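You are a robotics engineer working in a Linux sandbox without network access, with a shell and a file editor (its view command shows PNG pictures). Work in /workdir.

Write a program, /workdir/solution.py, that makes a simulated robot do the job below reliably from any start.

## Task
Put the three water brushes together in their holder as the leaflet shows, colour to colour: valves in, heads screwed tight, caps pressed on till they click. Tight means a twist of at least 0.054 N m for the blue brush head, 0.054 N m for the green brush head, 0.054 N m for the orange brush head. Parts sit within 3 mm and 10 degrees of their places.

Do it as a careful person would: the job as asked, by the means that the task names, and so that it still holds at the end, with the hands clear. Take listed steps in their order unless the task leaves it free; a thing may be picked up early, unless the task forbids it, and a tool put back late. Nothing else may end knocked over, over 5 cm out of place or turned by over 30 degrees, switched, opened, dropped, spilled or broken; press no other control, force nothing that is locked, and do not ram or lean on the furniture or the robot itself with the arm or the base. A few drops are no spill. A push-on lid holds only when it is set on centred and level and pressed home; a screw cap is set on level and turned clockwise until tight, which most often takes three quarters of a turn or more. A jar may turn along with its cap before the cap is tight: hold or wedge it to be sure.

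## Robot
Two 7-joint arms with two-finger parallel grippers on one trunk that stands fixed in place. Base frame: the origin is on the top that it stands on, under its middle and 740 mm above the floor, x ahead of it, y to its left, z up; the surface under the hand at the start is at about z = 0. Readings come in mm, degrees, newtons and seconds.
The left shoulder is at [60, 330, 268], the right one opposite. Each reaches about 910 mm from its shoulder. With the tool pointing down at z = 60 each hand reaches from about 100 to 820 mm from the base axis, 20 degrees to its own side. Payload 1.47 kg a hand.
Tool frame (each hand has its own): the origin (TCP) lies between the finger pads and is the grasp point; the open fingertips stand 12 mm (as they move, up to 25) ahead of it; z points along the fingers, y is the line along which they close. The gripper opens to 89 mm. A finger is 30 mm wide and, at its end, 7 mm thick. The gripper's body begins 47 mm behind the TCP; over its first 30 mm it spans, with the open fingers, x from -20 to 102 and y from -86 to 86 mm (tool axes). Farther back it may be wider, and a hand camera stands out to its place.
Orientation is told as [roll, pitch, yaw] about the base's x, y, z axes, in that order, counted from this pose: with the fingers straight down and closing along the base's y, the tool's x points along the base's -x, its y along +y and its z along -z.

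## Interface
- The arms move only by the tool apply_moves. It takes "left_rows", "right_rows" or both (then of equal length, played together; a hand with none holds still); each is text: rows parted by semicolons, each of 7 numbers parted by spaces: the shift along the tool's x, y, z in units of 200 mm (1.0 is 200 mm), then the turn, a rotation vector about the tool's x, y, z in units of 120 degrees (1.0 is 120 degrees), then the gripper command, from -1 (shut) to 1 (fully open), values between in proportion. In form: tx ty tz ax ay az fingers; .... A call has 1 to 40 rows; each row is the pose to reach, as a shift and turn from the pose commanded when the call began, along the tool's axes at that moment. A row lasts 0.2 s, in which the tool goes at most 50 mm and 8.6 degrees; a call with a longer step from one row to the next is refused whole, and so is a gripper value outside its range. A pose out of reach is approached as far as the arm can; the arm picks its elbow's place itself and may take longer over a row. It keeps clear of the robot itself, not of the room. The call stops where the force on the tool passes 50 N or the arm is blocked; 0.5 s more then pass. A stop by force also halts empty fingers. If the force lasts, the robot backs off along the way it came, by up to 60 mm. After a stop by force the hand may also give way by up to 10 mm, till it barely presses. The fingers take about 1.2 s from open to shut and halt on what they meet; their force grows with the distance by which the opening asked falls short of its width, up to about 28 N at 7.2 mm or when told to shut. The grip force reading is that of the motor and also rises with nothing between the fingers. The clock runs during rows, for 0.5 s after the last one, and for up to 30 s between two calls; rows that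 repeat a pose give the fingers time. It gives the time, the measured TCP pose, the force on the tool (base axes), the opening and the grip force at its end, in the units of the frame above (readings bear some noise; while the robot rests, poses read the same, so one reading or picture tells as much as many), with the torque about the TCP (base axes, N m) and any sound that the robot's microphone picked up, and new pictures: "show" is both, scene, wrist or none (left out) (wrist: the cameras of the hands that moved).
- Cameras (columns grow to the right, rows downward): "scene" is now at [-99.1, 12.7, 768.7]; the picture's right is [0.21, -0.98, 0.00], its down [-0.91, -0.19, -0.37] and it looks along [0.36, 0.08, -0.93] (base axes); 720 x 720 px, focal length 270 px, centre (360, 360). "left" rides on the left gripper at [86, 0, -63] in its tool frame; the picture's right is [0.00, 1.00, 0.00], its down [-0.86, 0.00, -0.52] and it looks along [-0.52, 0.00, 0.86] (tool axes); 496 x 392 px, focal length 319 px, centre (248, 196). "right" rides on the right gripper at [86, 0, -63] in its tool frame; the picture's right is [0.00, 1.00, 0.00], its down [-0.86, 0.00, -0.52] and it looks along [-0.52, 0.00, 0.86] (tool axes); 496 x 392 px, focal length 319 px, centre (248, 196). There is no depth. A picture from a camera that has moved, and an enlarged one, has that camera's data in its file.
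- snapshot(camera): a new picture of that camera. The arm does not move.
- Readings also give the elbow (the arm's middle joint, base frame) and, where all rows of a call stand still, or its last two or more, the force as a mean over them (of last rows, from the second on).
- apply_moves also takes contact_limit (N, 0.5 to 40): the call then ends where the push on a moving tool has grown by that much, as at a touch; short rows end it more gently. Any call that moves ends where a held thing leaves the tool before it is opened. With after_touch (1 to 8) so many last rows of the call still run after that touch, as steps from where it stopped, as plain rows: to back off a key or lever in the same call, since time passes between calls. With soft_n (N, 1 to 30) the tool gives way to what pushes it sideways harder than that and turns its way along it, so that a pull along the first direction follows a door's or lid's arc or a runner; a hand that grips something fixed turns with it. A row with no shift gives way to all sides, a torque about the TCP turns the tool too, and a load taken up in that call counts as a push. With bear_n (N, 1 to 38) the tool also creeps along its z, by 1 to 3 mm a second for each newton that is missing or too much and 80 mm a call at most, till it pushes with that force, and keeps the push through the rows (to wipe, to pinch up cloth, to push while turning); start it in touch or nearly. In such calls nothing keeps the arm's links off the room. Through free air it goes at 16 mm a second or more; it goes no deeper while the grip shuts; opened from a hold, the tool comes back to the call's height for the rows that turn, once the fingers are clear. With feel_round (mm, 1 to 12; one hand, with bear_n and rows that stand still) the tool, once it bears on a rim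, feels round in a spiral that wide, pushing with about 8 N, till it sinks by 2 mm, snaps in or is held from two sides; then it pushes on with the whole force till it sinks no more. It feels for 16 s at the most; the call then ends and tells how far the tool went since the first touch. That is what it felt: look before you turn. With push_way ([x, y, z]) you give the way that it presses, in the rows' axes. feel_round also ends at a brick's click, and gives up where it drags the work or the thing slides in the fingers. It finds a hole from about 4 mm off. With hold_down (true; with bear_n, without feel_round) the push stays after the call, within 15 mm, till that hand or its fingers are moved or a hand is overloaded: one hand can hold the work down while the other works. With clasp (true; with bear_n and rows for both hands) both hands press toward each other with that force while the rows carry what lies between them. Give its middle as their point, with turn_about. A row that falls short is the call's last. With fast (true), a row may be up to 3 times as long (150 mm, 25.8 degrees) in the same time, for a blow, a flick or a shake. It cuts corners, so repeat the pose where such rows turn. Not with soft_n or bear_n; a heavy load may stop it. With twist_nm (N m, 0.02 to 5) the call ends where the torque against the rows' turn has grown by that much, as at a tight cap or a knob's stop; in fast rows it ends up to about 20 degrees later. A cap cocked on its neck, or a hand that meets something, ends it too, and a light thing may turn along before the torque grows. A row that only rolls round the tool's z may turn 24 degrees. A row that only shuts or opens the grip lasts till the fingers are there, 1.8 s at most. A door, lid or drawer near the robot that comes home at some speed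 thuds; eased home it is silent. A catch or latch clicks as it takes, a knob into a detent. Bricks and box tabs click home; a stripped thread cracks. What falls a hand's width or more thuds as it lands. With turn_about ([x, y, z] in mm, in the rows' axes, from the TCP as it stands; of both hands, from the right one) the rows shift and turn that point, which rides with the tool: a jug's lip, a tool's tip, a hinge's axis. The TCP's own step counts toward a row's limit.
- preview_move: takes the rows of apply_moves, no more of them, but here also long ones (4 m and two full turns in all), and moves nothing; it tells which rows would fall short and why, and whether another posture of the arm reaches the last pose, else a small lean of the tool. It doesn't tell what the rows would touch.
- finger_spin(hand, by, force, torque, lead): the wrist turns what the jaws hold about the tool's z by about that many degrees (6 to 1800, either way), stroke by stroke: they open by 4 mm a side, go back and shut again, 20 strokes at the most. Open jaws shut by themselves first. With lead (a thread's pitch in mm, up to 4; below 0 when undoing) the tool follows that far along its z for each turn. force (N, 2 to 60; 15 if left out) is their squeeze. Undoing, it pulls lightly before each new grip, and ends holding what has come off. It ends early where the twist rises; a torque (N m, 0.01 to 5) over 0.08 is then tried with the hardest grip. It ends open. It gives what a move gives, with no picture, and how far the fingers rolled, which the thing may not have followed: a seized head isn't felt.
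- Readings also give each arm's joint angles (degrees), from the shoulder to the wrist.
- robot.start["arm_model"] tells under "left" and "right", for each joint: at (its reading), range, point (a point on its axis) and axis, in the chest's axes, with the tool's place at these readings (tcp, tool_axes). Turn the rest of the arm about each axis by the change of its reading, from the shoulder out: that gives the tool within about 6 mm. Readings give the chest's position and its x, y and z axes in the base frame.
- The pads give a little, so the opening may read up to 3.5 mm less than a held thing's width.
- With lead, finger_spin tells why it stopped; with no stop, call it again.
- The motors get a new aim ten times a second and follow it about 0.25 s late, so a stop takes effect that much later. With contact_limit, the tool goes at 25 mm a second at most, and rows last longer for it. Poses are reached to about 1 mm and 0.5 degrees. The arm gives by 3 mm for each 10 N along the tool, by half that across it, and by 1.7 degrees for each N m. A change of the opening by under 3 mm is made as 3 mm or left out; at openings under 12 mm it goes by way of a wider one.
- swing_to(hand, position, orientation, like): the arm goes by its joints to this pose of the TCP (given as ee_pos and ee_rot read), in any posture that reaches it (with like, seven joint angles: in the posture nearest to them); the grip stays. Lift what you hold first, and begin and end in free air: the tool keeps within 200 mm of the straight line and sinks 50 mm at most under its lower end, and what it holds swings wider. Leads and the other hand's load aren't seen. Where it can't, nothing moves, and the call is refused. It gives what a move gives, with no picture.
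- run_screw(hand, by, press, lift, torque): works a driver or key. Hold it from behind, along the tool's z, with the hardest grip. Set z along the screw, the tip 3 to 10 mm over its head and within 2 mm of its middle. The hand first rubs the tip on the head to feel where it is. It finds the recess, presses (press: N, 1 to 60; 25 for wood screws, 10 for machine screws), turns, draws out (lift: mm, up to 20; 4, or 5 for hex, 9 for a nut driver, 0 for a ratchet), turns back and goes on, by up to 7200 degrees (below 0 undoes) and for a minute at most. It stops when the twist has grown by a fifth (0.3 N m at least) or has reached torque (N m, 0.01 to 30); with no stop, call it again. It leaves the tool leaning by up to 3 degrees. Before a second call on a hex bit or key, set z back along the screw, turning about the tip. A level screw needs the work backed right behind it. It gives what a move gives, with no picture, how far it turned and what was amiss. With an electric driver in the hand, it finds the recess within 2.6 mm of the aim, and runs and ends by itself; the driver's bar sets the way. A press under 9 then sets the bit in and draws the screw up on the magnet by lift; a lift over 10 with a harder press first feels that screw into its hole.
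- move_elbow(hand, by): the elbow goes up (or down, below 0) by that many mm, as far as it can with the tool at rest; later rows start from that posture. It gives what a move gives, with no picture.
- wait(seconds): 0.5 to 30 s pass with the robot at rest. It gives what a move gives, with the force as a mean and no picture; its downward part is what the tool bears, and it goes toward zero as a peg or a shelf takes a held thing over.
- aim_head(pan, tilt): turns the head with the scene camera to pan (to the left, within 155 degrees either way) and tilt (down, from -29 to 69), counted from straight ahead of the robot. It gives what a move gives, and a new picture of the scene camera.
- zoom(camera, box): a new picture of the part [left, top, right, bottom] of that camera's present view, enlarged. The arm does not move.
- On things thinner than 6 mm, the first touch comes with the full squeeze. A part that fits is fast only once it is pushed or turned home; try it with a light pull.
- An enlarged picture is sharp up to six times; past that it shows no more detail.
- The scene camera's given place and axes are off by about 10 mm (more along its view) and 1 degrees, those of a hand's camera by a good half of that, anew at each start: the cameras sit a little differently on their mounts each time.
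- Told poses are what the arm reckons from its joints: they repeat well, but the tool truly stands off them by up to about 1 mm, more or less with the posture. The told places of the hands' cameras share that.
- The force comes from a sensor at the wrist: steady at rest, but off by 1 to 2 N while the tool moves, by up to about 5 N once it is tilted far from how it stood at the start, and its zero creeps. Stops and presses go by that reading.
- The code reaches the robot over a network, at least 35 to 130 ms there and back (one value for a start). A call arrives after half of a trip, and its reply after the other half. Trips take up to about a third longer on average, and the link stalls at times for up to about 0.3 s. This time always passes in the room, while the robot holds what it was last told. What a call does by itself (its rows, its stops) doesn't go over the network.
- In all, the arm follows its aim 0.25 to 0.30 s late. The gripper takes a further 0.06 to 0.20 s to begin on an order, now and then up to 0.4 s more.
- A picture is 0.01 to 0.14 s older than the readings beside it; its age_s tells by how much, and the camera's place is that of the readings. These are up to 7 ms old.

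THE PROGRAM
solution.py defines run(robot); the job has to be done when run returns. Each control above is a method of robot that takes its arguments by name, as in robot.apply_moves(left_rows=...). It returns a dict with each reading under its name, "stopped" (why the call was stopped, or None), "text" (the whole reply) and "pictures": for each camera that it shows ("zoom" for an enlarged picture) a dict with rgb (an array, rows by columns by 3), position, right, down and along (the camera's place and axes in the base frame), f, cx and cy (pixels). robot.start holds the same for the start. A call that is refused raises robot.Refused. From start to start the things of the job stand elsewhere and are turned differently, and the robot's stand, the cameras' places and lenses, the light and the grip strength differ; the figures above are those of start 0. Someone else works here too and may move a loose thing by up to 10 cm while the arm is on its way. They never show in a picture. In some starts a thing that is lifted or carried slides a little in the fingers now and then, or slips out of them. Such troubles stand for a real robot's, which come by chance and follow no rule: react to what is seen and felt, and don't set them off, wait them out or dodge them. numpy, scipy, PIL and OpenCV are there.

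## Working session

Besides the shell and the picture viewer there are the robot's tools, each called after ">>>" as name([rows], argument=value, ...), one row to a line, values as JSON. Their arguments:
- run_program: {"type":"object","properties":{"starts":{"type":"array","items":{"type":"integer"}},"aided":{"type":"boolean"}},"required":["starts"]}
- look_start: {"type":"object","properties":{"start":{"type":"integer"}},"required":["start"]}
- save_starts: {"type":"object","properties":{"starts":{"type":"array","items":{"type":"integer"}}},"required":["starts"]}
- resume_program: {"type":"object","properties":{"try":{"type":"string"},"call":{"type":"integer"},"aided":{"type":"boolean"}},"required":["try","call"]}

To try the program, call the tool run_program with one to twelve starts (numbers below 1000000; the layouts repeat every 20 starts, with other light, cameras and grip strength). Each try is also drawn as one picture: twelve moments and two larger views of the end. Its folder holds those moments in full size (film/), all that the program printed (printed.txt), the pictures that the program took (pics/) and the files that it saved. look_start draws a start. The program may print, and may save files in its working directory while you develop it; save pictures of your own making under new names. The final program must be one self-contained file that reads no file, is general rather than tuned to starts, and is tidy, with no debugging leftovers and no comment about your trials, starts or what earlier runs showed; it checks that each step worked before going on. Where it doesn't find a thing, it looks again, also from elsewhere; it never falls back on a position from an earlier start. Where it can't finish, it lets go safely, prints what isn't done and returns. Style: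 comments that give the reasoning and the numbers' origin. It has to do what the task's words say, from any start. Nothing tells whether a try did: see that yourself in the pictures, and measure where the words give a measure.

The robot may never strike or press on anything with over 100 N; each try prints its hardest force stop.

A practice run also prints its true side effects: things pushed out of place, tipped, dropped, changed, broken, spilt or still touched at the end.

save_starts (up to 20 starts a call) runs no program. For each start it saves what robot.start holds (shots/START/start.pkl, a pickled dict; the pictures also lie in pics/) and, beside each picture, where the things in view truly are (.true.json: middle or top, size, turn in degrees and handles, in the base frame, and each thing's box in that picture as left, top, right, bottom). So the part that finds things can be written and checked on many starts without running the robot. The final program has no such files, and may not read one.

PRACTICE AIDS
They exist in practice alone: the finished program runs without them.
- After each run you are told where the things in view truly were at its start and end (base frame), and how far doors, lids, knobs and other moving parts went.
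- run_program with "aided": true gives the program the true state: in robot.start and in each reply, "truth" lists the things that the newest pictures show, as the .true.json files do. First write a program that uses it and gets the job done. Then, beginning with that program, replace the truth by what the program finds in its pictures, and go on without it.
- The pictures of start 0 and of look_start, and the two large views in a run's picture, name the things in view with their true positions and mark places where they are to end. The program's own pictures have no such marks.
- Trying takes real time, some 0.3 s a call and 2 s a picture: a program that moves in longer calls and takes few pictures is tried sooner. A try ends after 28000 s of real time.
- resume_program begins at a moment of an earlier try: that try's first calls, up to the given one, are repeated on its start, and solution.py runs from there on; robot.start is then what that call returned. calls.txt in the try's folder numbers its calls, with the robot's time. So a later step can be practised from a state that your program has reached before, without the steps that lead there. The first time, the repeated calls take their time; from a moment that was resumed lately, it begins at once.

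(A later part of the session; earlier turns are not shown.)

View /workdir/pics/sc0.png

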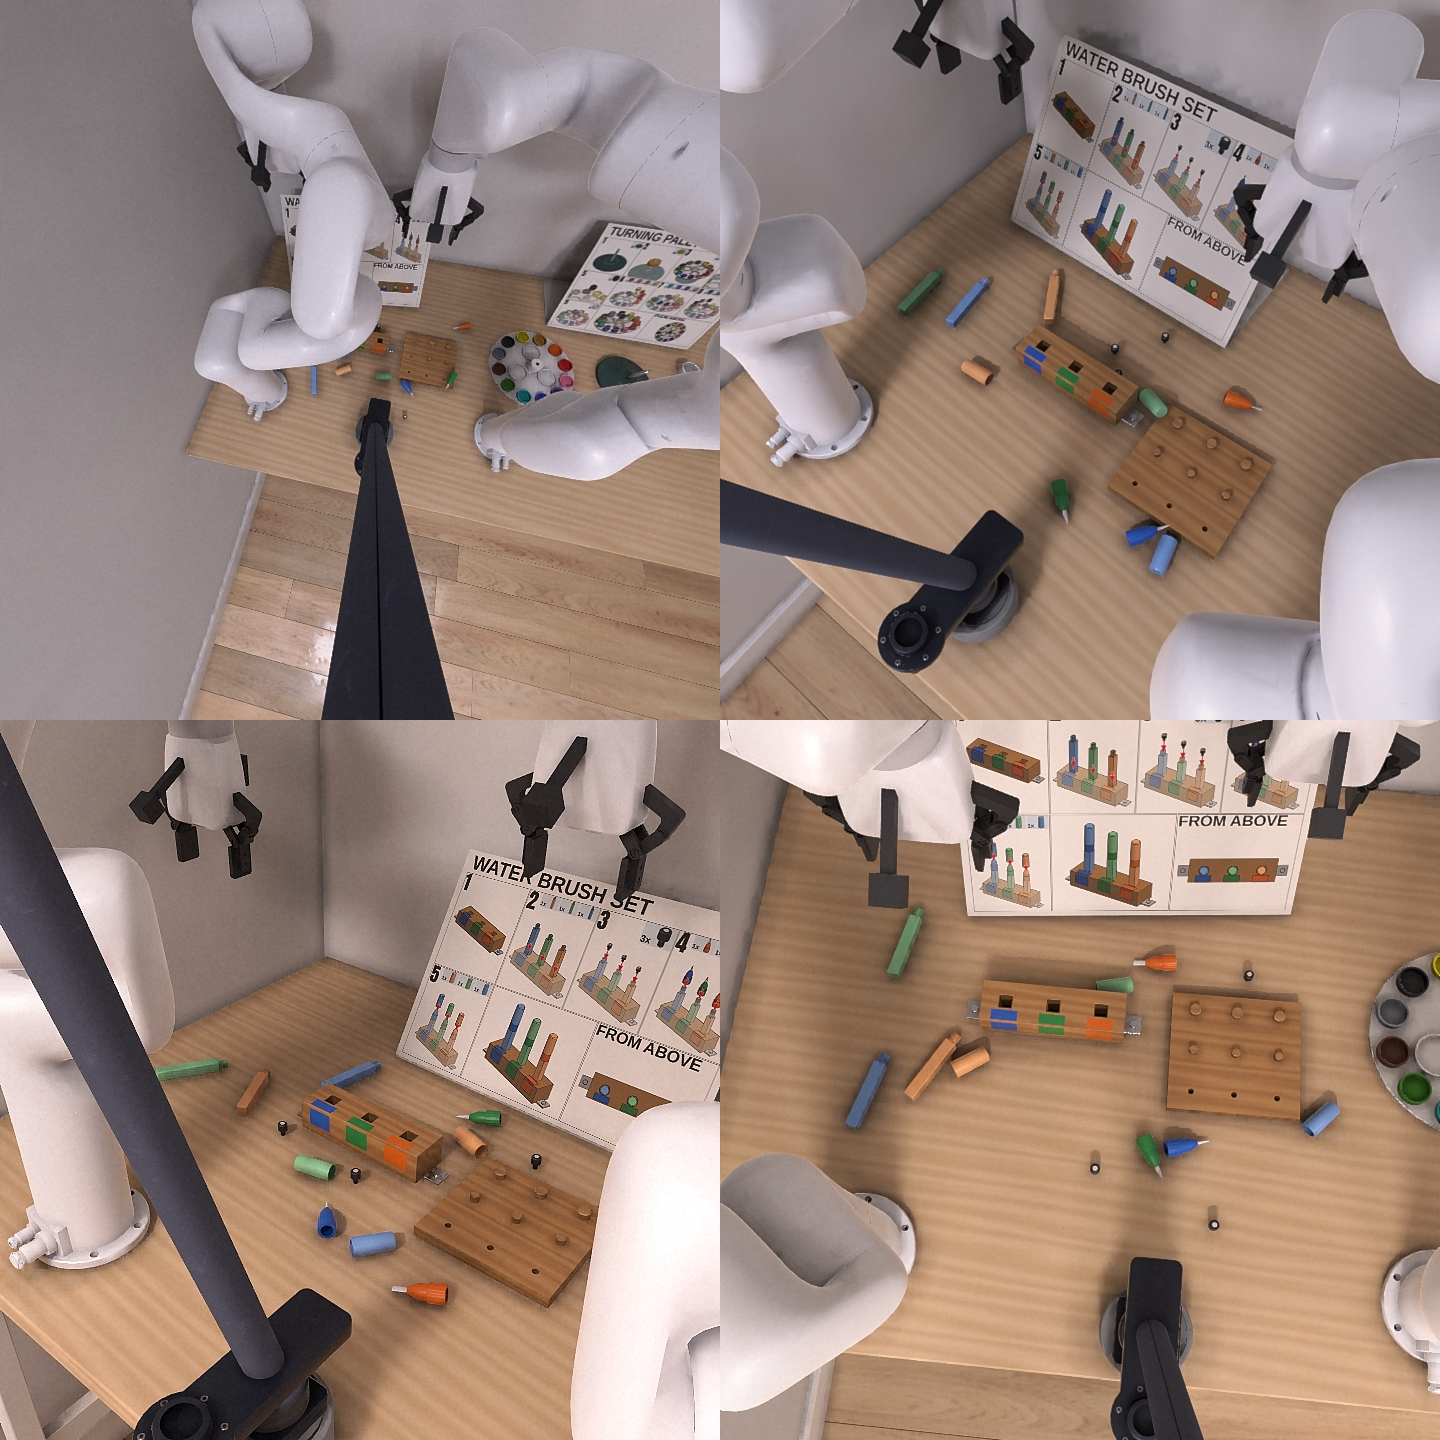

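View /workdir/pics/sc2.png

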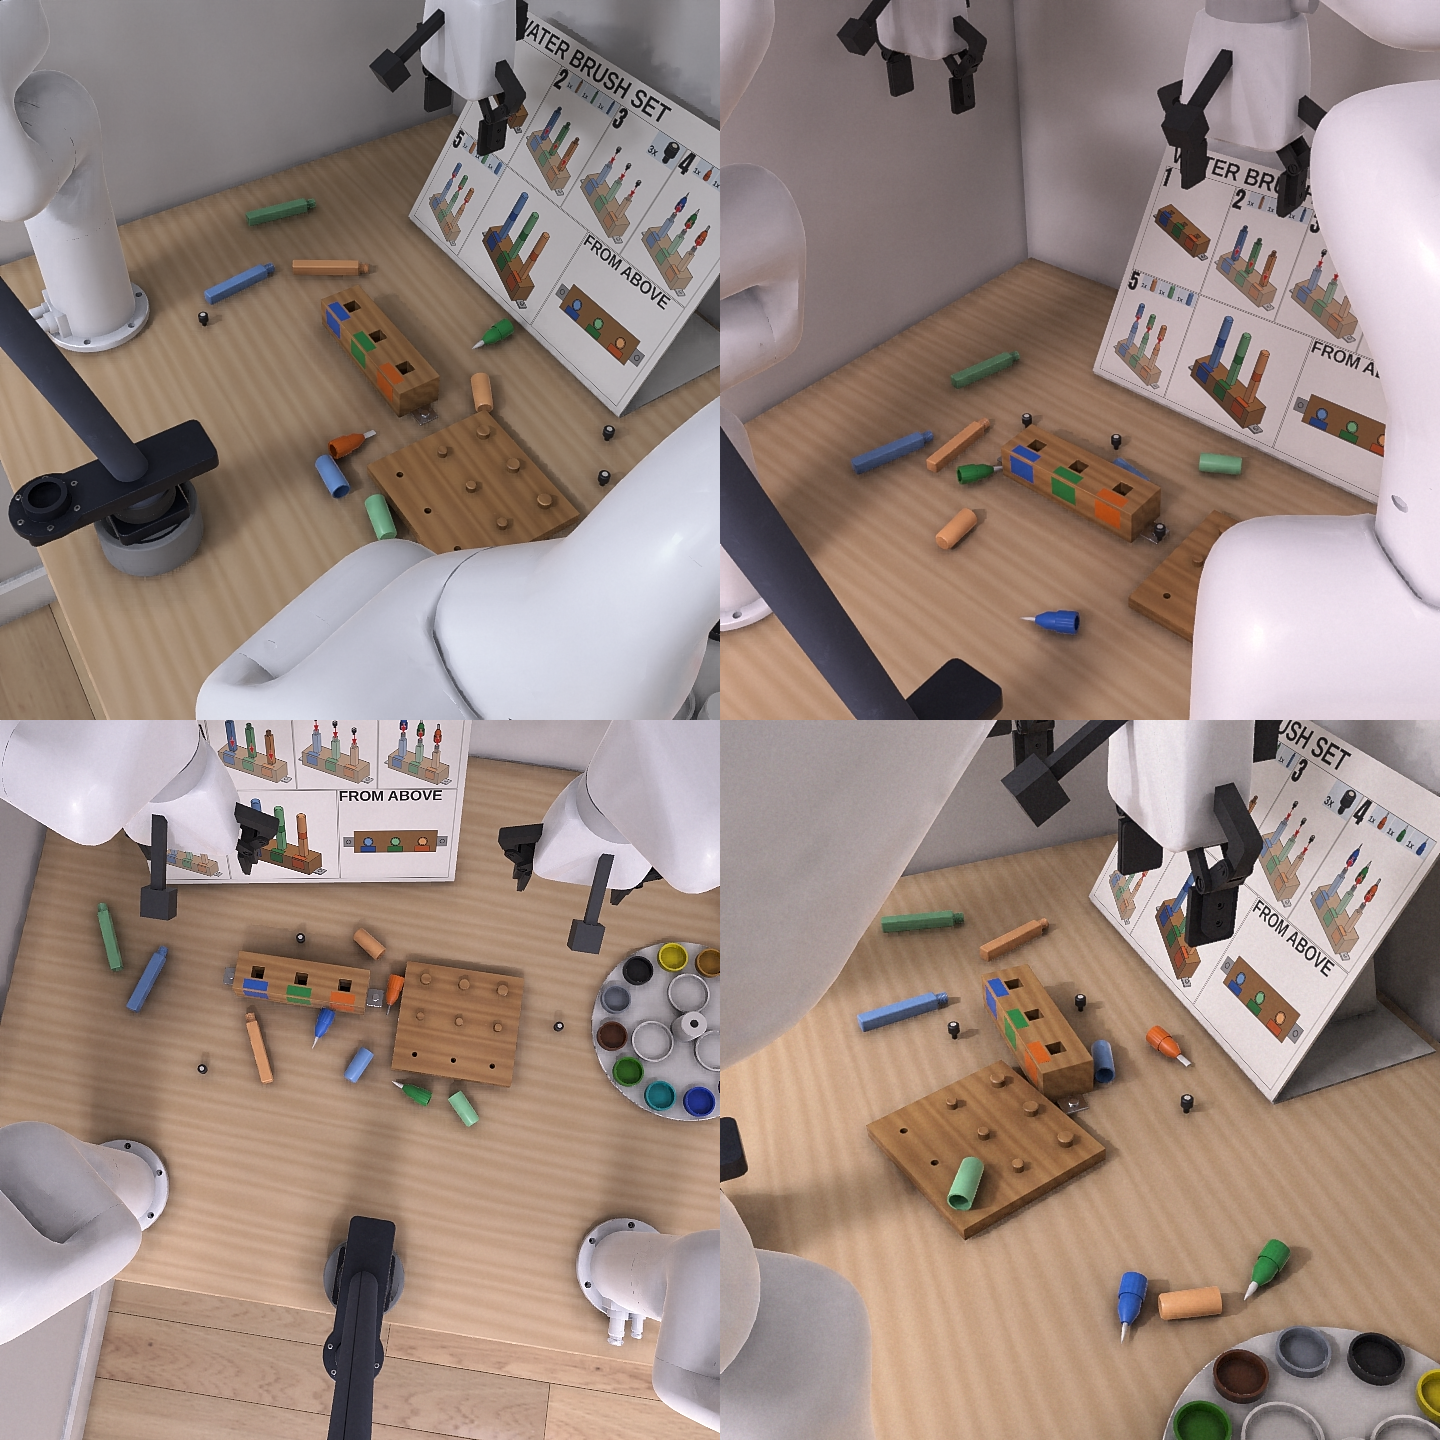

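View /workdir/pics/sc3.png

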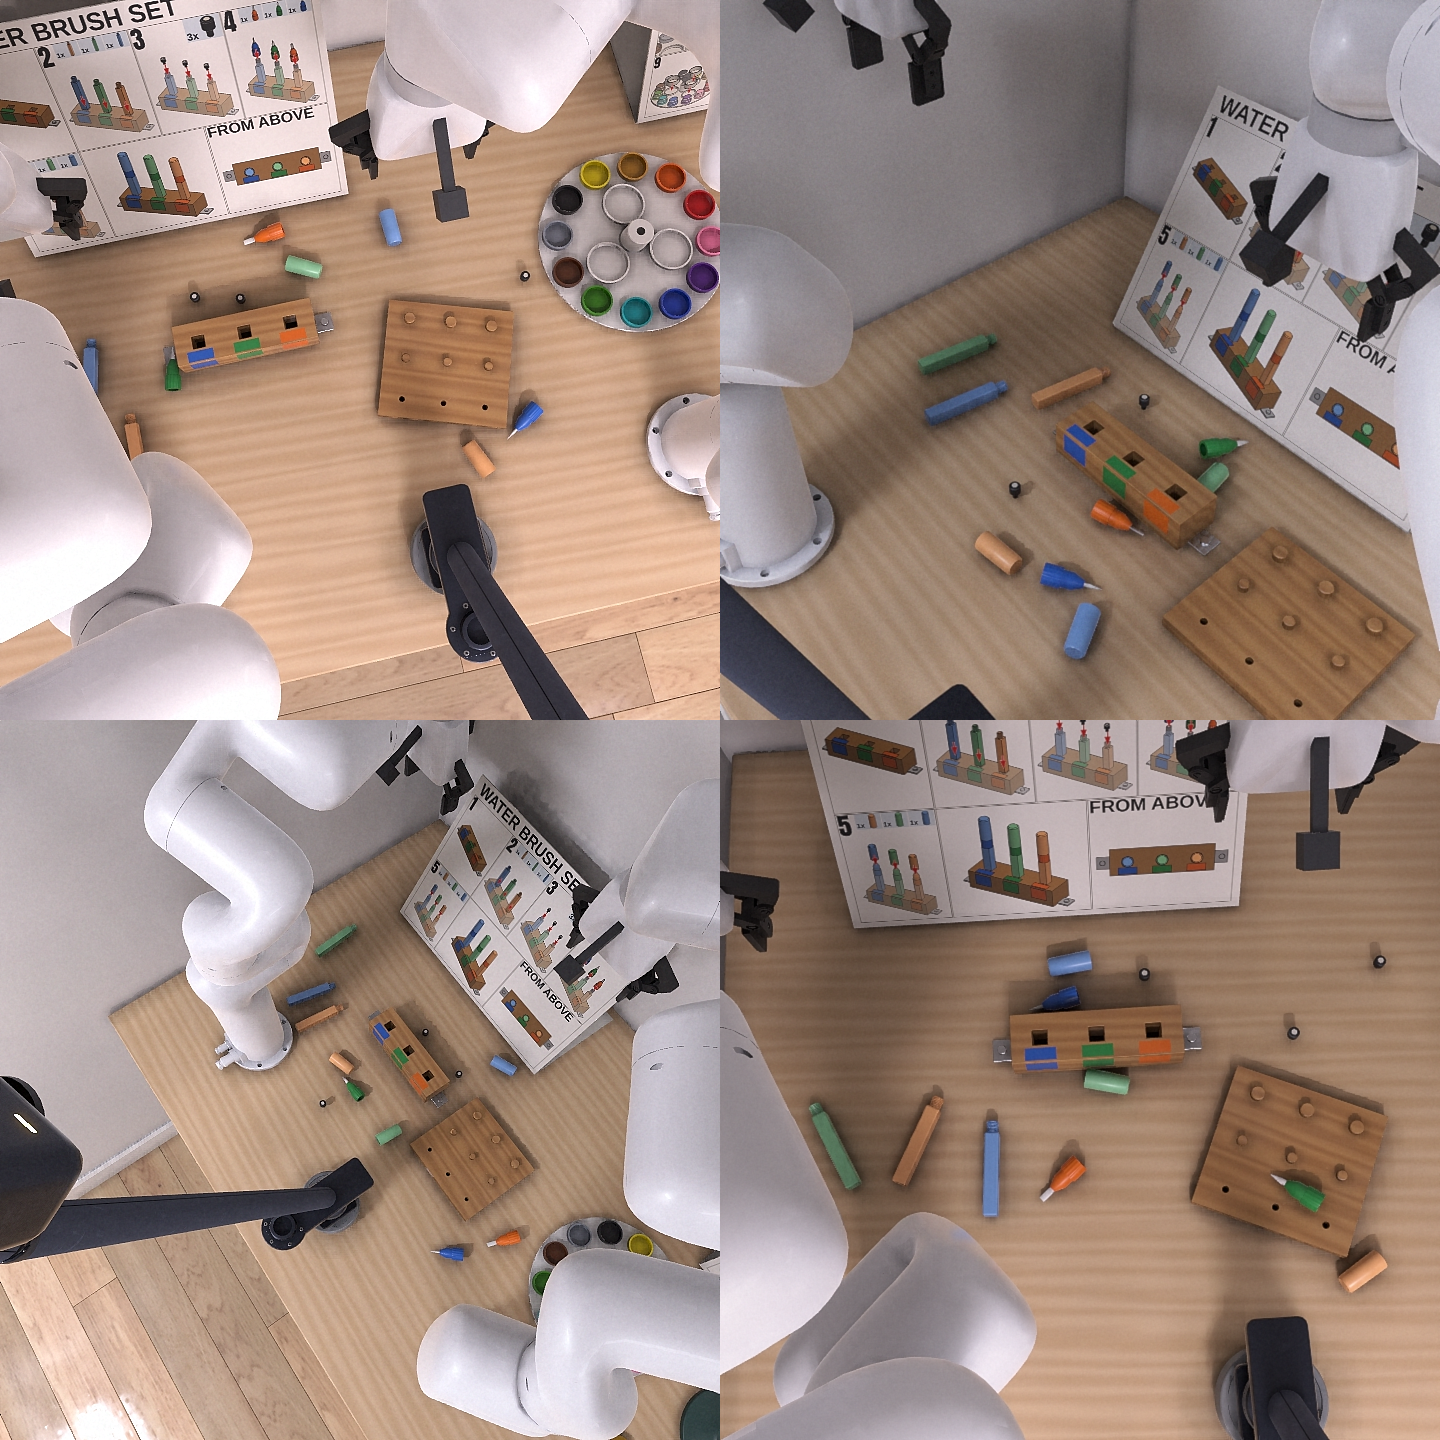

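View /workdir/pics/sc1.png

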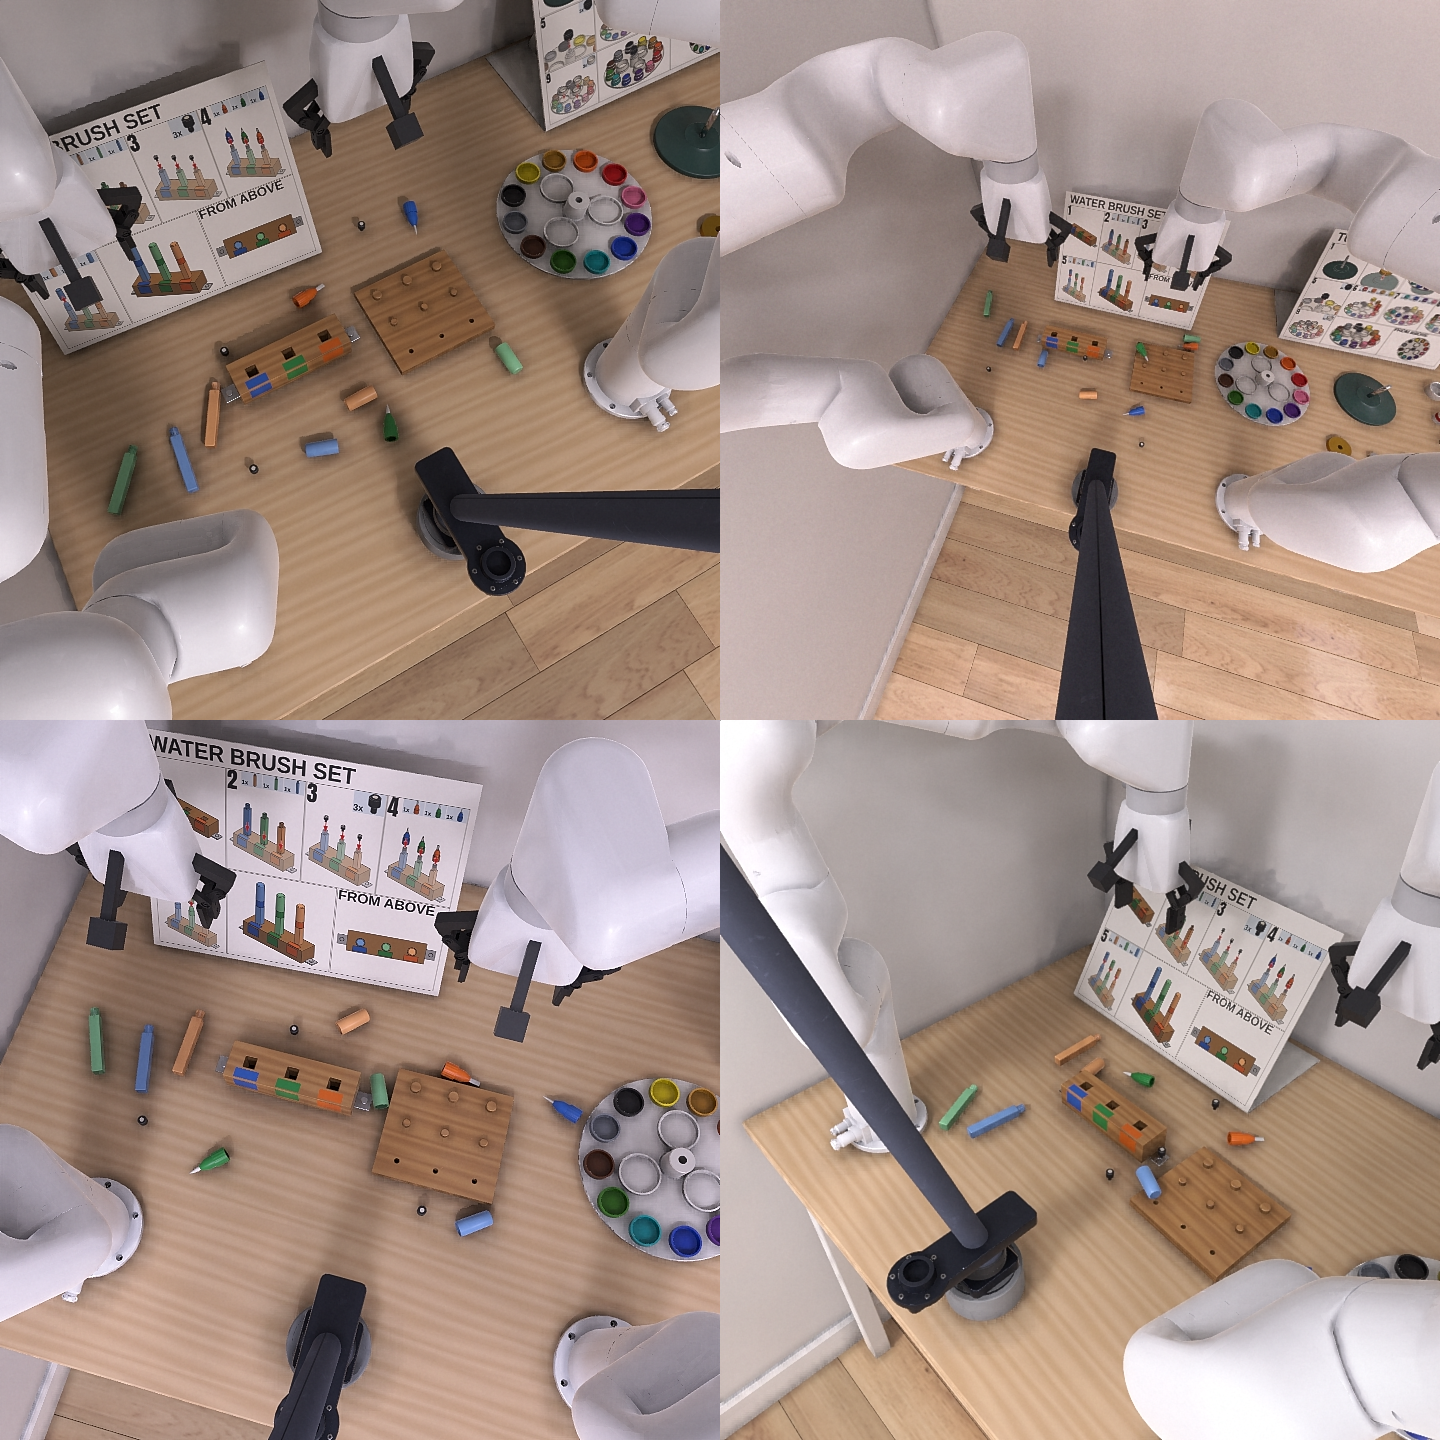

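View /workdir/pics/sc4.png

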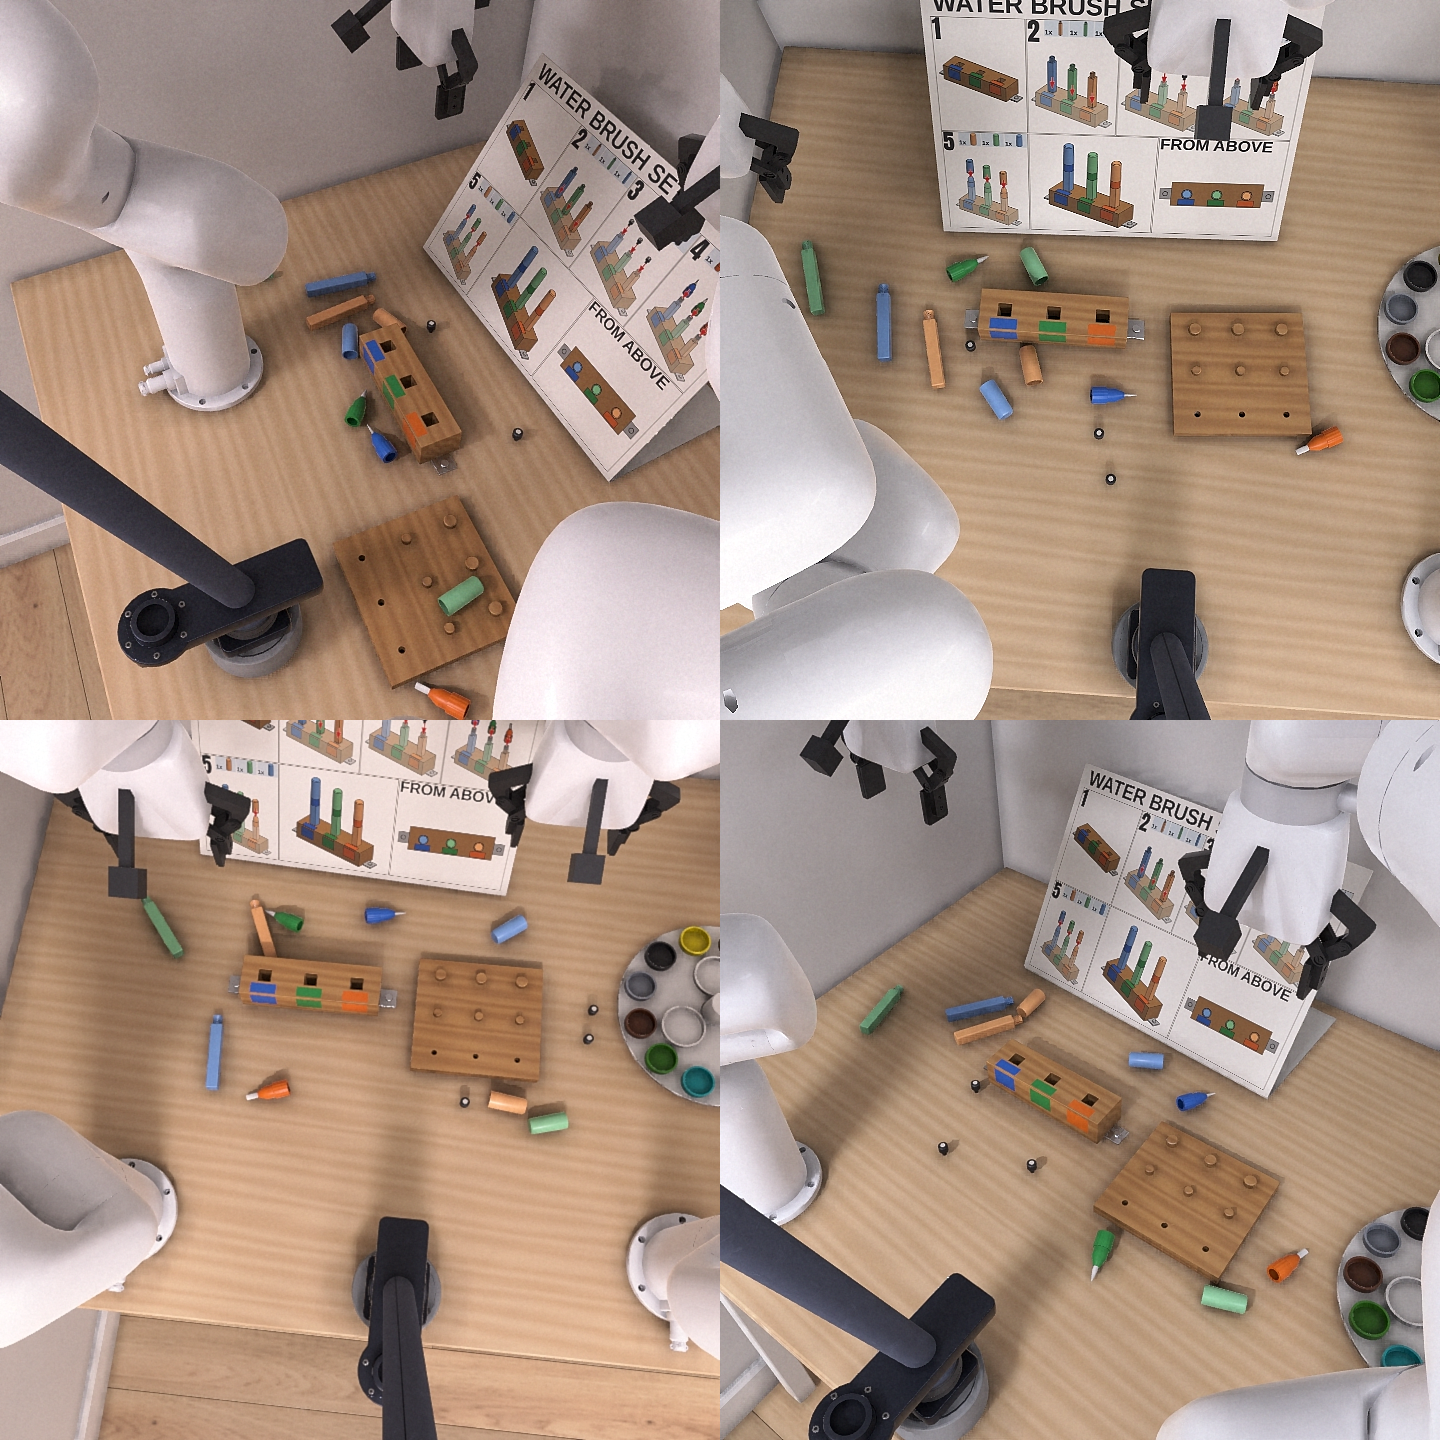

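```bash
mkdir -p /workdir/dev; cd /workdir; cat > dev/lib0.py <<'EOF'
import numpy as np, pickle, json
from scipy.spatial.transform import Rotation as Rot
R0=np.diag([-1.,1.,-1.])
def rpy(r,p,y): return Rot.from_euler('xyz',[r,p,y],degrees=True).as_matrix()@R0
def torpy(R): return Rot.from_matrix(R@R0.T).as_euler('xyz',degrees=True)
class Bot:
    def __init__(s,robot):
        s.r=robot; s.last=robot.start
        s.cmd={h:(np.array(s.last[h+'_ee_pos'],float),rpy(*s.last[h+'_ee_rot'])) for h in('left','right')}
        s.g={'left':1.,'right':1.}
    def pose(s,h): return np.array(s.last[h+'_ee_pos'],float),rpy(*s.last[h+'_ee_rot'])
    def move(s,h,p,R=None,g=None,step=45,**kw):
        p0,Ra=s.pose(h)
        if R is None: R=Ra
        if g is not None: s.g[h]=g
        p=np.array(p,float)
        d=Ra.T@(p-p0); w=Rot.from_matrix(Ra.T@R).as_rotvec(degrees=True)
        n=int(max(1,np.ceil(np.linalg.norm(d)/step),np.ceil(np.linalg.norm(w)/8)))
        rows=';'.join(' '.join('%.5f'%v for v in [*(d*i/n/200),*(w*i/n/120),s.g[h]]) for i in range(1,n+1))
        s.last=s.r.apply_moves(**{h+'_rows':rows},**kw)
        return s.last
EOF
cat dev/lib0.py > solution.py; cat >> solution.py <<'EOF'
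def run(robot):
    b=Bot(robot)
    print(json.dumps(robot.start.get('truth')))
    robot.zoom(camera='scene',box=[190,0,590,250])
    robot.zoom(camera='scene',box=[230,240,430,440])
    robot.zoom(camera='scene',box=[440,280,640,480])
    r=b.move('right',[400,-100,200],rpy(0,0,0),show='both'); print(r['text'])
    r=b.move('left',[300,150,200],rpy(0,0,0),show='wrist'); print(r['text'])
    r=b.move('left',[250,80,50],rpy(0,0,0),show='wrist'); print(r['text'])
    robot.zoom(camera='left',box=[124,98,372,294])
    print(r.keys())
    print(json.dumps(r.get('truth')))
    r=b.move('left',[320,170,80],rpy(0,0,0),show='wrist'); print(r['text'])
    r=b.move('left',[380,280,80],rpy(0,0,0),show='wrist'); print(r['text'])
    r=b.move('left',[370,170,120],rpy(0,0,0),show='wrist'); print(r['text'])
    r=b.move('left',[370,170,200],rpy(0,-30,0),show='wrist'); print(r['text'])
    r=b.move('right',[320,-90,100],rpy(0,0,0),show='both'); print(r['text'])
    r=b.move('right',[250,-170,50],rpy(0,0,0),show='both'); print(r['text'])
EOF
```

```text
(no output)
```

>>> run_program(starts=[17], aided=true)

```text
start 17: the program ran to its end; ended at 13 s after 13 calls; force stops 0; side effects: none; picture: runs/003_start17/film.png
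truly, at the start (base frame, mm): blue brush barrel middle [351.0, 346.0, 8.0], turned -81.0 degrees; flow valve middle [326.0, 238.0, 9.0], turned 10.0 degrees; green brush barrel middle [404.0, 443.0, 8.0], turned -73.0 degrees; flow valve middle [229.0, 78.0, 9.0], turned 43.0 degrees; orange brush barrel middle [322.0, 283.0, 8.0], turned -76.0 degrees; flow valve middle [177.0, 61.0, 9.0], turned 90.0 degrees; blue brush head middle [278.0, 62.0, 8.0], turned 6.0 degrees; blue brush cap middle [262.0, 200.0, 10.0], turned -53.0 degrees; green brush head middle [432.0, 251.0, 8.0], turned 36.0 degrees; green brush cap middle [437.0, 171.0, 10.0], turned 120.0 degrees; orange brush head middle [236.0, -177.0, 8.0], turned -153.0 degrees; orange brush cap middle [308.0, 164.0, 10.0], turned 107.0 degrees; water brush leaflet middle [582.0, 82.0, 133.0], turned -88.0 degrees; peg board middle [315.0, -84.0, 11.0], turned -86.0 degrees
truly, at the end (base frame, mm): blue brush barrel middle [351.0, 346.0, 8.0], turned -81.0 degrees; green brush barrel middle [404.0, 443.0, 8.0], turned -73.0 degrees; flow valve middle [229.0, 78.0, 9.0], turned 43.0 degrees; orange brush barrel middle [322.0, 283.0, 8.0], turned -76.0 degrees; flow valve middle [177.0, 61.0, 9.0], turned 90.0 degrees; blue brush head middle [278.0, 62.0, 8.0], turned 6.0 degrees; green brush head middle [432.0, 251.0, 8.0], turned 36.0 degrees; green brush cap middle [437.0, 171.0, 10.0], turned 120.0 degrees; orange brush head middle [236.0, -177.0, 8.0], turned -153.0 degrees; orange brush cap middle [308.0, 164.0, 10.0], turned 107.0 degrees; peg board middle [315.0, -84.0, 11.0], turned -86.0 degrees; palette disc middle [385.0, -378.0, 18.0], turned -90.0 degrees; water brush leaflet middle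 [582.0, 82.0, 133.0], turned -88.0 degrees
h: 88.9
right_grasp_force: 0.0
right_joint angles: [31.1, -9.5, 2.9, 132.1, 0.3, 57.4, -146.2]
right_elbow: [61.0, -326.1, 566.0]
left joints allow a turn about the tool's z of: [360.0, 0.0]
chest position: [-0.0, -0.1, 267.9]
chest axes: [[1.0, 0.0, 0.0], [0.0, 1.0, 0.0], [0.0, 0.0, 1.0]]
t: 10.6
left_ee_pos: [369.6, 171.2, 200.2]
left_ee_rot: [-0.2, -30.1, 0.1]
left_contact_force: [0.0, 0.1, -0.3]
left_torque: [-0.01, -0.02, 0.0]
left_grip_width: 88.9
left_grasp_force: 0.0
left_joint angles: [-31.1, -84.7, 63.0, 160.2, 70.4, 64.6, 165.1]
left_elbow: [-163.9, 141.1, 318.9]
right_ee_pos: [399.8, -100.3, 199.8]
right_ee_rot: [-0.1, -0.2, 0.0]
right_contact_force: [0.0, 0.0, 0.3]
right_torque: [0.0, 0.0, 0.0]
right_grip_width: 88.9
right_grasp_force: 0.0
right_joint angles: [31.1, -9.5, 2.9, 132.1, 0.3, 57.4, -146.2]
right_elbow: [61.0, -326.1, 566.0]
left joints allow a turn about the tool's z of: [360.0, -10.0]
chest position: [-0.0, -0.1, 267.9]
chest axes: [[1.0, 0.0, 0.0], [0.0, 1.0, 0.0], [0.0, 0.0, 1.0]]
t: 11.8
left_ee_pos: [369.7, 171.0, 199.9]
left_ee_rot: [-0.2, -30.0, 0.1]
left_contact_force: [0.0, 0.3, -0.2]
left_torque: [-0.04, -0.02, -0.02]
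left_grip_width: 88.9
left_grasp_force: 0.0
left_joint angles: [-31.1, -84.6, 63.0, 160.1, 70.4, 64.7, 165.1]
left_elbow: [-163.9, 139.9, 319.1]
right_ee_pos: [319.7, -90.3, 99.9]
right_ee_rot: [0.2, 0.1, -0.1]
right_contact_force: [-0.1, -0.2, 0.2]
right_torque: [0.04, 0.0, 0.0]
right_grip_width: 88.9
right_grasp_force: 0.0
right_joint angles: [35.0, -9.7, 7.8, 151.0, 2.4, 38.6, -139.1]
right_elbow: [57.0, -323.1, 566.0]
right joints allow a turn about the tool's z of: [360.0, -40.0]
chest position: [-0.0, -0.1, 267.9]
chest axes: [[1.0, 0.0, 0.0], [0.0, 1.0, 0.0], [0.0, 0.0, 1.0]]
t: 13.1
left_ee_pos: [369.7, 171.0, 199.8]
left_ee_rot: [-0.2, -30.0, 0.1]
left_contact_force: [-0.2, 0.1, -0.3]
left_torque: [-0.01, -0.05, 0.0]
left_grip_width: 88.9
left_grasp_force: 0.1
left_joint angles: [-31.1, -84.6, 63.0, 160.1, 70.4, 64.7, 165.1]
left_elbow: [-163.9, 139.9, 319.1]
right_ee_pos: [249.9, -169.7, 51.4]
right_ee_rot: [-0.1, -0.1, 0.0]
right_contact_force: [0.0, -0.1, 0.4]
right_torque: [0.01, 0.02, 0.0]
right_grip_width: 88.9
right_grasp_force: 0.1
right_joint angles: [35.7, -22.3, 5.9, 172.9, 4.2, 29.4, -142.6]
right_elbow: [6.0, -362.0, 558.9]
right joints allow a turn about the tool's z of: [230.0, -80.0]
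chest position: [-0.0, -0.1, 267.9]
chest axes: [[1.0, 0.0, 0.0], [0.0, 1.0, 0.0], [0.0, 0.0, 1.0]]
```

```bash
cd /workdir; ls runs/003_start17 runs/003_start17/pics; cat runs/003_start17/calls.txt | cut -c1-200; head -c 5000 runs/003_start17/printed.txt; cat runs/003_start17/pics/001*.json
```

```text
runs/003_start17:
calls.txt
film
film.png
pics
printed.txt
solution.py

runs/003_start17/pics:
000_left.json
000_left.png
000_right.json
000_right.png
000_scene.json
000_scene.png
001_zoom.json
001_zoom.png
002_zoom.json
002_zoom.png
003_zoom.json
003_zoom.png
004_right.json
004_right.png
004_scene.json
004_scene.png
005_left.json
005_left.png
006_left.json
006_left.png
007_zoom.json
007_zoom.png
008_left.json
008_left.png
009_left.json
009_left.png
011_left.json
011_left.png
012_left.json
012_left.png
013_right.json
013_right.png
013_scene.json
013_scene.png
014_right.json
014_right.png
014_scene.json
014_scene.png
1 0.1 s zoom
2 0.2 s zoom
3 0.3 s zoom
4 1.9 s apply_moves
5 4.2 s apply_moves
6 5.4 s apply_moves
7 5.5 s zoom
8 6.5 s apply_moves
9 7.8 s apply_moves
10 9.0 s apply_moves
11 10.6 s apply_moves
12 11.8 s apply_moves
13 13.1 s apply_moves
[{"name": "blue brush barrel", "centre": [351.0, 346.0, 8.0], "size": [15.0, 15.0, 97.0], "yaw": -81.0, "tilt": 90, "foot_top_z": [0.0, 15.0]}, {"name": "flow valve", "centre": [326.0, 238.0, 9.0], "size": [12.0, 12.0, 18.0], "yaw": 10.0, "tilt": 0, "foot_top_z": [0.0, 18.0]}, {"name": "green brush barrel", "centre": [404.0, 443.0, 8.0], "size": [15.0, 15.0, 97.0], "yaw": -73.0, "tilt": 90, "foot_top_z": [0.0, 15.0]}, {"name": "flow valve", "centre": [229.0, 78.0, 9.0], "size": [12.0, 12.0, 18.0], "yaw": 43.0, "tilt": 0, "foot_top_z": [0.0, 18.0]}, {"name": "orange brush barrel", "centre": [322.0, 283.0, 8.0], "size": [15.0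, 15.0, 97.0], "yaw": -76.0, "tilt": 90, "foot_top_z": [0.0, 15.0]}, {"name": "flow valve", "centre": [177.0, 61.0, 9.0], "size": [12.0, 12.0, 18.0], "yaw": 90.0, "tilt": 0, "foot_top_z": [0.0, 18.0]}, {"name": "blue brush head", "centre": [278.0, 62.0, 8.0], "size": [20.0, 19.0, 55.0], "yaw": 6.0, "tilt": 98, "foot_top_z": [-5.0, 22.0]}, {"name": "blue brush cap", "centre": [262.0, 200.0, 10.0], "size": [21.0, 20.0, 45.0], "yaw": -53.0, "tilt": 90, "foot_top_z": [0.0, 20.0]}, {"name": "green brush head", "centre": [432.0, 251.0, 8.0], "size": [20.0, 19.0, 55.0], "yaw": 36.0, "tilt": 98, "foot_top_z": [-5.0, 22.0]}, {"name": "green brush cap", "centre": [437.0, 171.0, 10.0], "size": [21.0, 20.0, 45.0], "yaw": 120.0, "tilt": 90, "foot_top_z": [0.0, 20.0]}, {"name": "orange brush head", "centre": [236.0, -177.0, 8.0], "size": [20.0, 19.0, 55.0], "yaw": -153.0, "tilt": 98, "foot_top_z": [-5.0, 22.0]}, {"name": "orange brush cap", "centre": [308.0, 164.0, 10.0], "size": [21.0, 20.0, 45.0], "yaw": 107.0, "tilt": 90, "foot_top_z": [0.0, 20.0]}, {"name": "water brush leaflet", "centre": [582.0, 82.0, 133.0], "size": [420.0, 193.0, 265.0], "yaw": -88.0, "tilt": 0, "foot_top_z": [0.0, 265.0]}, {"name": "peg board", "centre": [315.0, -84.0, 11.0], "size": [160.0, 150.0, 22.0], "yaw": -86.0, "tilt": 0, "foot_top_z": [0.0, 22.0]}]
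t: 1.9
left_ee_pos: [344.8, 407.5, 360.2]
left_ee_rot: [-0.1, -0.1, 0.3]
left_contact_force: [0.1, 0.0, 0.0]
left_torque: [0.0, 0.01, 0.0]
left_grip_width: 88.9
left_grasp_force: 0.1
left_joint angles: [-50.3, -39.4, 22.7, 126.0, 14.4, 91.0, 148.2]
left_elbow: [-19.0, 202.9, 525.1]
right_ee_pos: [400.2, -100.2, 199.6]
right_ee_rot: [0.0, -0.2, 0.0]
right_contact_force: [0.1, 0.0, 0.1]
right_torque: [0.01, 0.02, 0.0]
right_grip_width: 88.9
right_grasp_force: 0.0
right_joint angles: [31.1, -9.5, 2.9, 132.1, 0.4, 57.2, -146.2]
right_elbow: [62.1, -326.1, 566.1]
right joints allow a turn about the tool's z of: [330.0, -30.0]
chest position: [-0.0, -0.1, 267.9]
chest axes: [[1.0, -0.0001, 0.0], [0.0001, 1.0, 0.0], [0.0, 0.0, 1.0]]
t: 4.2
left_ee_pos: [300.0, 150.4, 199.8]
left_ee_rot: [-0.1, -0.1, -0.1]
left_contact_force: [-0.2, 0.2, 0.0]
left_torque: [-0.02, -0.03, 0.0]
left_grip_width: 88.9
left_grasp_force: 0.1
left_joint angles: [-36.2, -67.8, 55.6, 146.7, 49.9, 88.4, 170.6]
left_elbow: [-123.8, 140.9, 406.1]
right_ee_pos: [399.9, -100.4, 199.8]
right_ee_rot: [-0.1, -0.2, 0.0]
right_contact_force: [0.2, 0.2, 0.0]
right_torque: [-0.02, 0.04, 0.0]
right_grip_width: 88.9
right_grasp_force: 0.0
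right_joint angles: [31.1, -9.5, 2.9, 132.1, 0.3, 57.4, -146.2]
right_elbow: [61.0, -326.1, 566.0]
left joints allow a turn about the tool's z of: [360.0, -10.0]
chest position: [-0.0, -0.1, 267.9]
chest axes: [[1.0, 0.0, 0.0], [0.0, 1.0, 0.0], [0.0, 0.0, 1.0]]
t: 5.4
left_ee_pos: [270.5, 108.6, 110.3]
left_ee_rot: [0.1, -0.1, -0.1]
left_contact_force: [-0.2, 0.0, 0.1]
left_torque: [0.0, -0.02, 0.0]
left_grip_width: 88.9
left_grasp_force: 0.1
left_joint angles: [-30.7, -74.6, 72.1, 152.7, 67.1, 84.2, 175.2]
left_elbow: [-153.9, 145.0, 360.7]
left hand out of reach, approached as far as the arm can: row 3 (row 3: the arm would meet the robot's body; short by 27.0 mm and 0.0 degrees)
right_ee_pos: [399.9, -100.4, 199.8]
right_ee_rot: [-0.1, -0.2, 0.0]
right_contact_force: [0.2, 0.1, 0.2]
right_torque: [-0.01, 0.04, 0.0]
right_grip_width: 88.9
right_grasp_force: 0.1
right_joint angles: [31.1, -9.5, 2.9, 132.1, 0.3, 57.4, -146.2]
right_elbow: [61.0, -326.1, 566.0]
left joints allow a turn about the tool's z of: [360.0, 0.0]
chest position: [-0.0, -0.1, 267.9]
chest axes: [[1.0, 0.0, 0.0], [0.0, 1.0, 0.0], [0.0, 0.0, 1.0]]
dict_keys(['stopped', 'text', 't', 'left_ee_pos', 'left_ee_rot', 'left_contact_force', 'left_torque', 'left_grip_width', 'left_grasp_force', 'left_joint angles', 'left_elbow', 'left hand out of reach, approached as far as the arm can', 'right_ee_pos', 'right_ee_rot', 'right_contact_force', 'right_torque', 'right_grip_width', 'right_grasp_force', 'right_joint angles', 'right_elbow', "left joints allow a turn about the tool's z of", 'chest position', 'chest axes', 'truth', 'pictures'])
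[{"name": "blue brush barrel", "centre": [351.0, 346.0, 8.0], "size": [15.0, 15.0, 97.0], "yaw": -81.0, "tilt": 90, "foot_top_z": [0.0, 15.0]}, {"name": "flow valve", "centre": [326.0, 238.0, 9{"position": [-6.2, 87.5, 992.4], "right": [0.0635, -0.998, 0.0], "down": [-0.952, -0.0605, -0.2999], "along": [0.2993, 0.019, -0.954], "f": 1562.2, "cx": 306.0, "cy": 648.0, "age_s": 0.102}
```

View /workdir/runs/003_start17/pics/001_zoom.png

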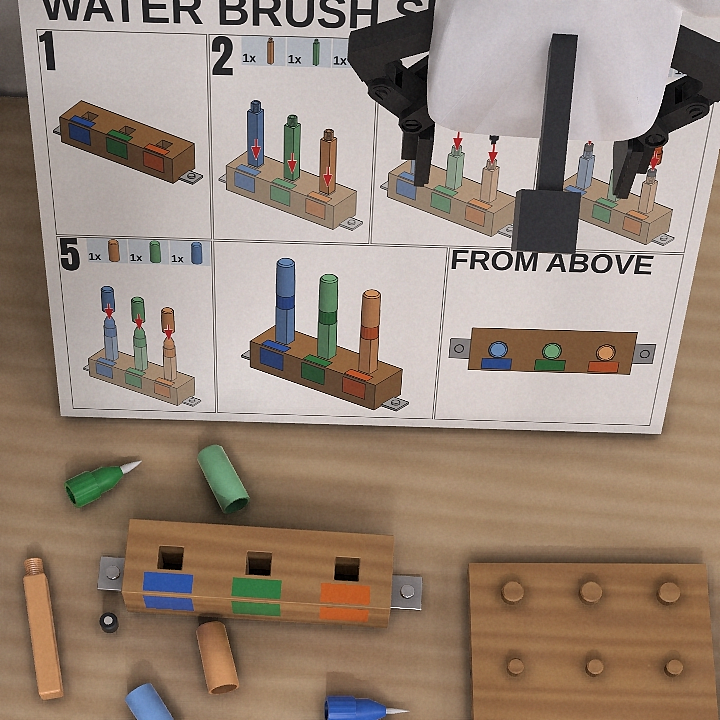

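```bash
cd /workdir; cat > dev/mont.py <<'EOF'
import sys
from PIL import Image, ImageDraw
import os
out=sys.argv[1]; cols=int(sys.argv[2]); fs=sys.argv[3:]
sc=float(os.environ.get('SC','1'))
ims=[Image.open(f).convert('RGB') for f in fs]
ims=[i.resize((int(i.width*sc),int(i.height*sc)),Image.LANCZOS) for i in ims]
w=max(i.width for i in ims); h=max(i.height for i in ims)
M=Image.new('RGB',(w*cols,h*((len(ims)+cols-1)//cols)))
for k,i in enumerate(ims):
    ImageDraw.Draw(i).text((3,3),os.path.basename(fs[k]),fill=(255,255,0))
    M.paste(i,((k%cols)*w,(k//cols)*h))
M.save(out)
EOF
cd runs/003_start17/pics; python3 /workdir/dev/mont.py /workdir/pics/m.png 3 005_left.png 006_left.png 007_zoom.png 008_left.png 009_left.png 011_left.png 012_left.png 013_right.png 014_right.png; cat 007_zoom.json
```

```text
{"position": [184.0, 108.0, 171.7], "right": [0.0013, 1.0, -0.0005], "down": [0.8551, -0.0008, 0.5186], "along": [0.5186, -0.0011, -0.8551], "f": 637.9, "cx": 248.0, "cy": 196.0, "age_s": 0.027}
```

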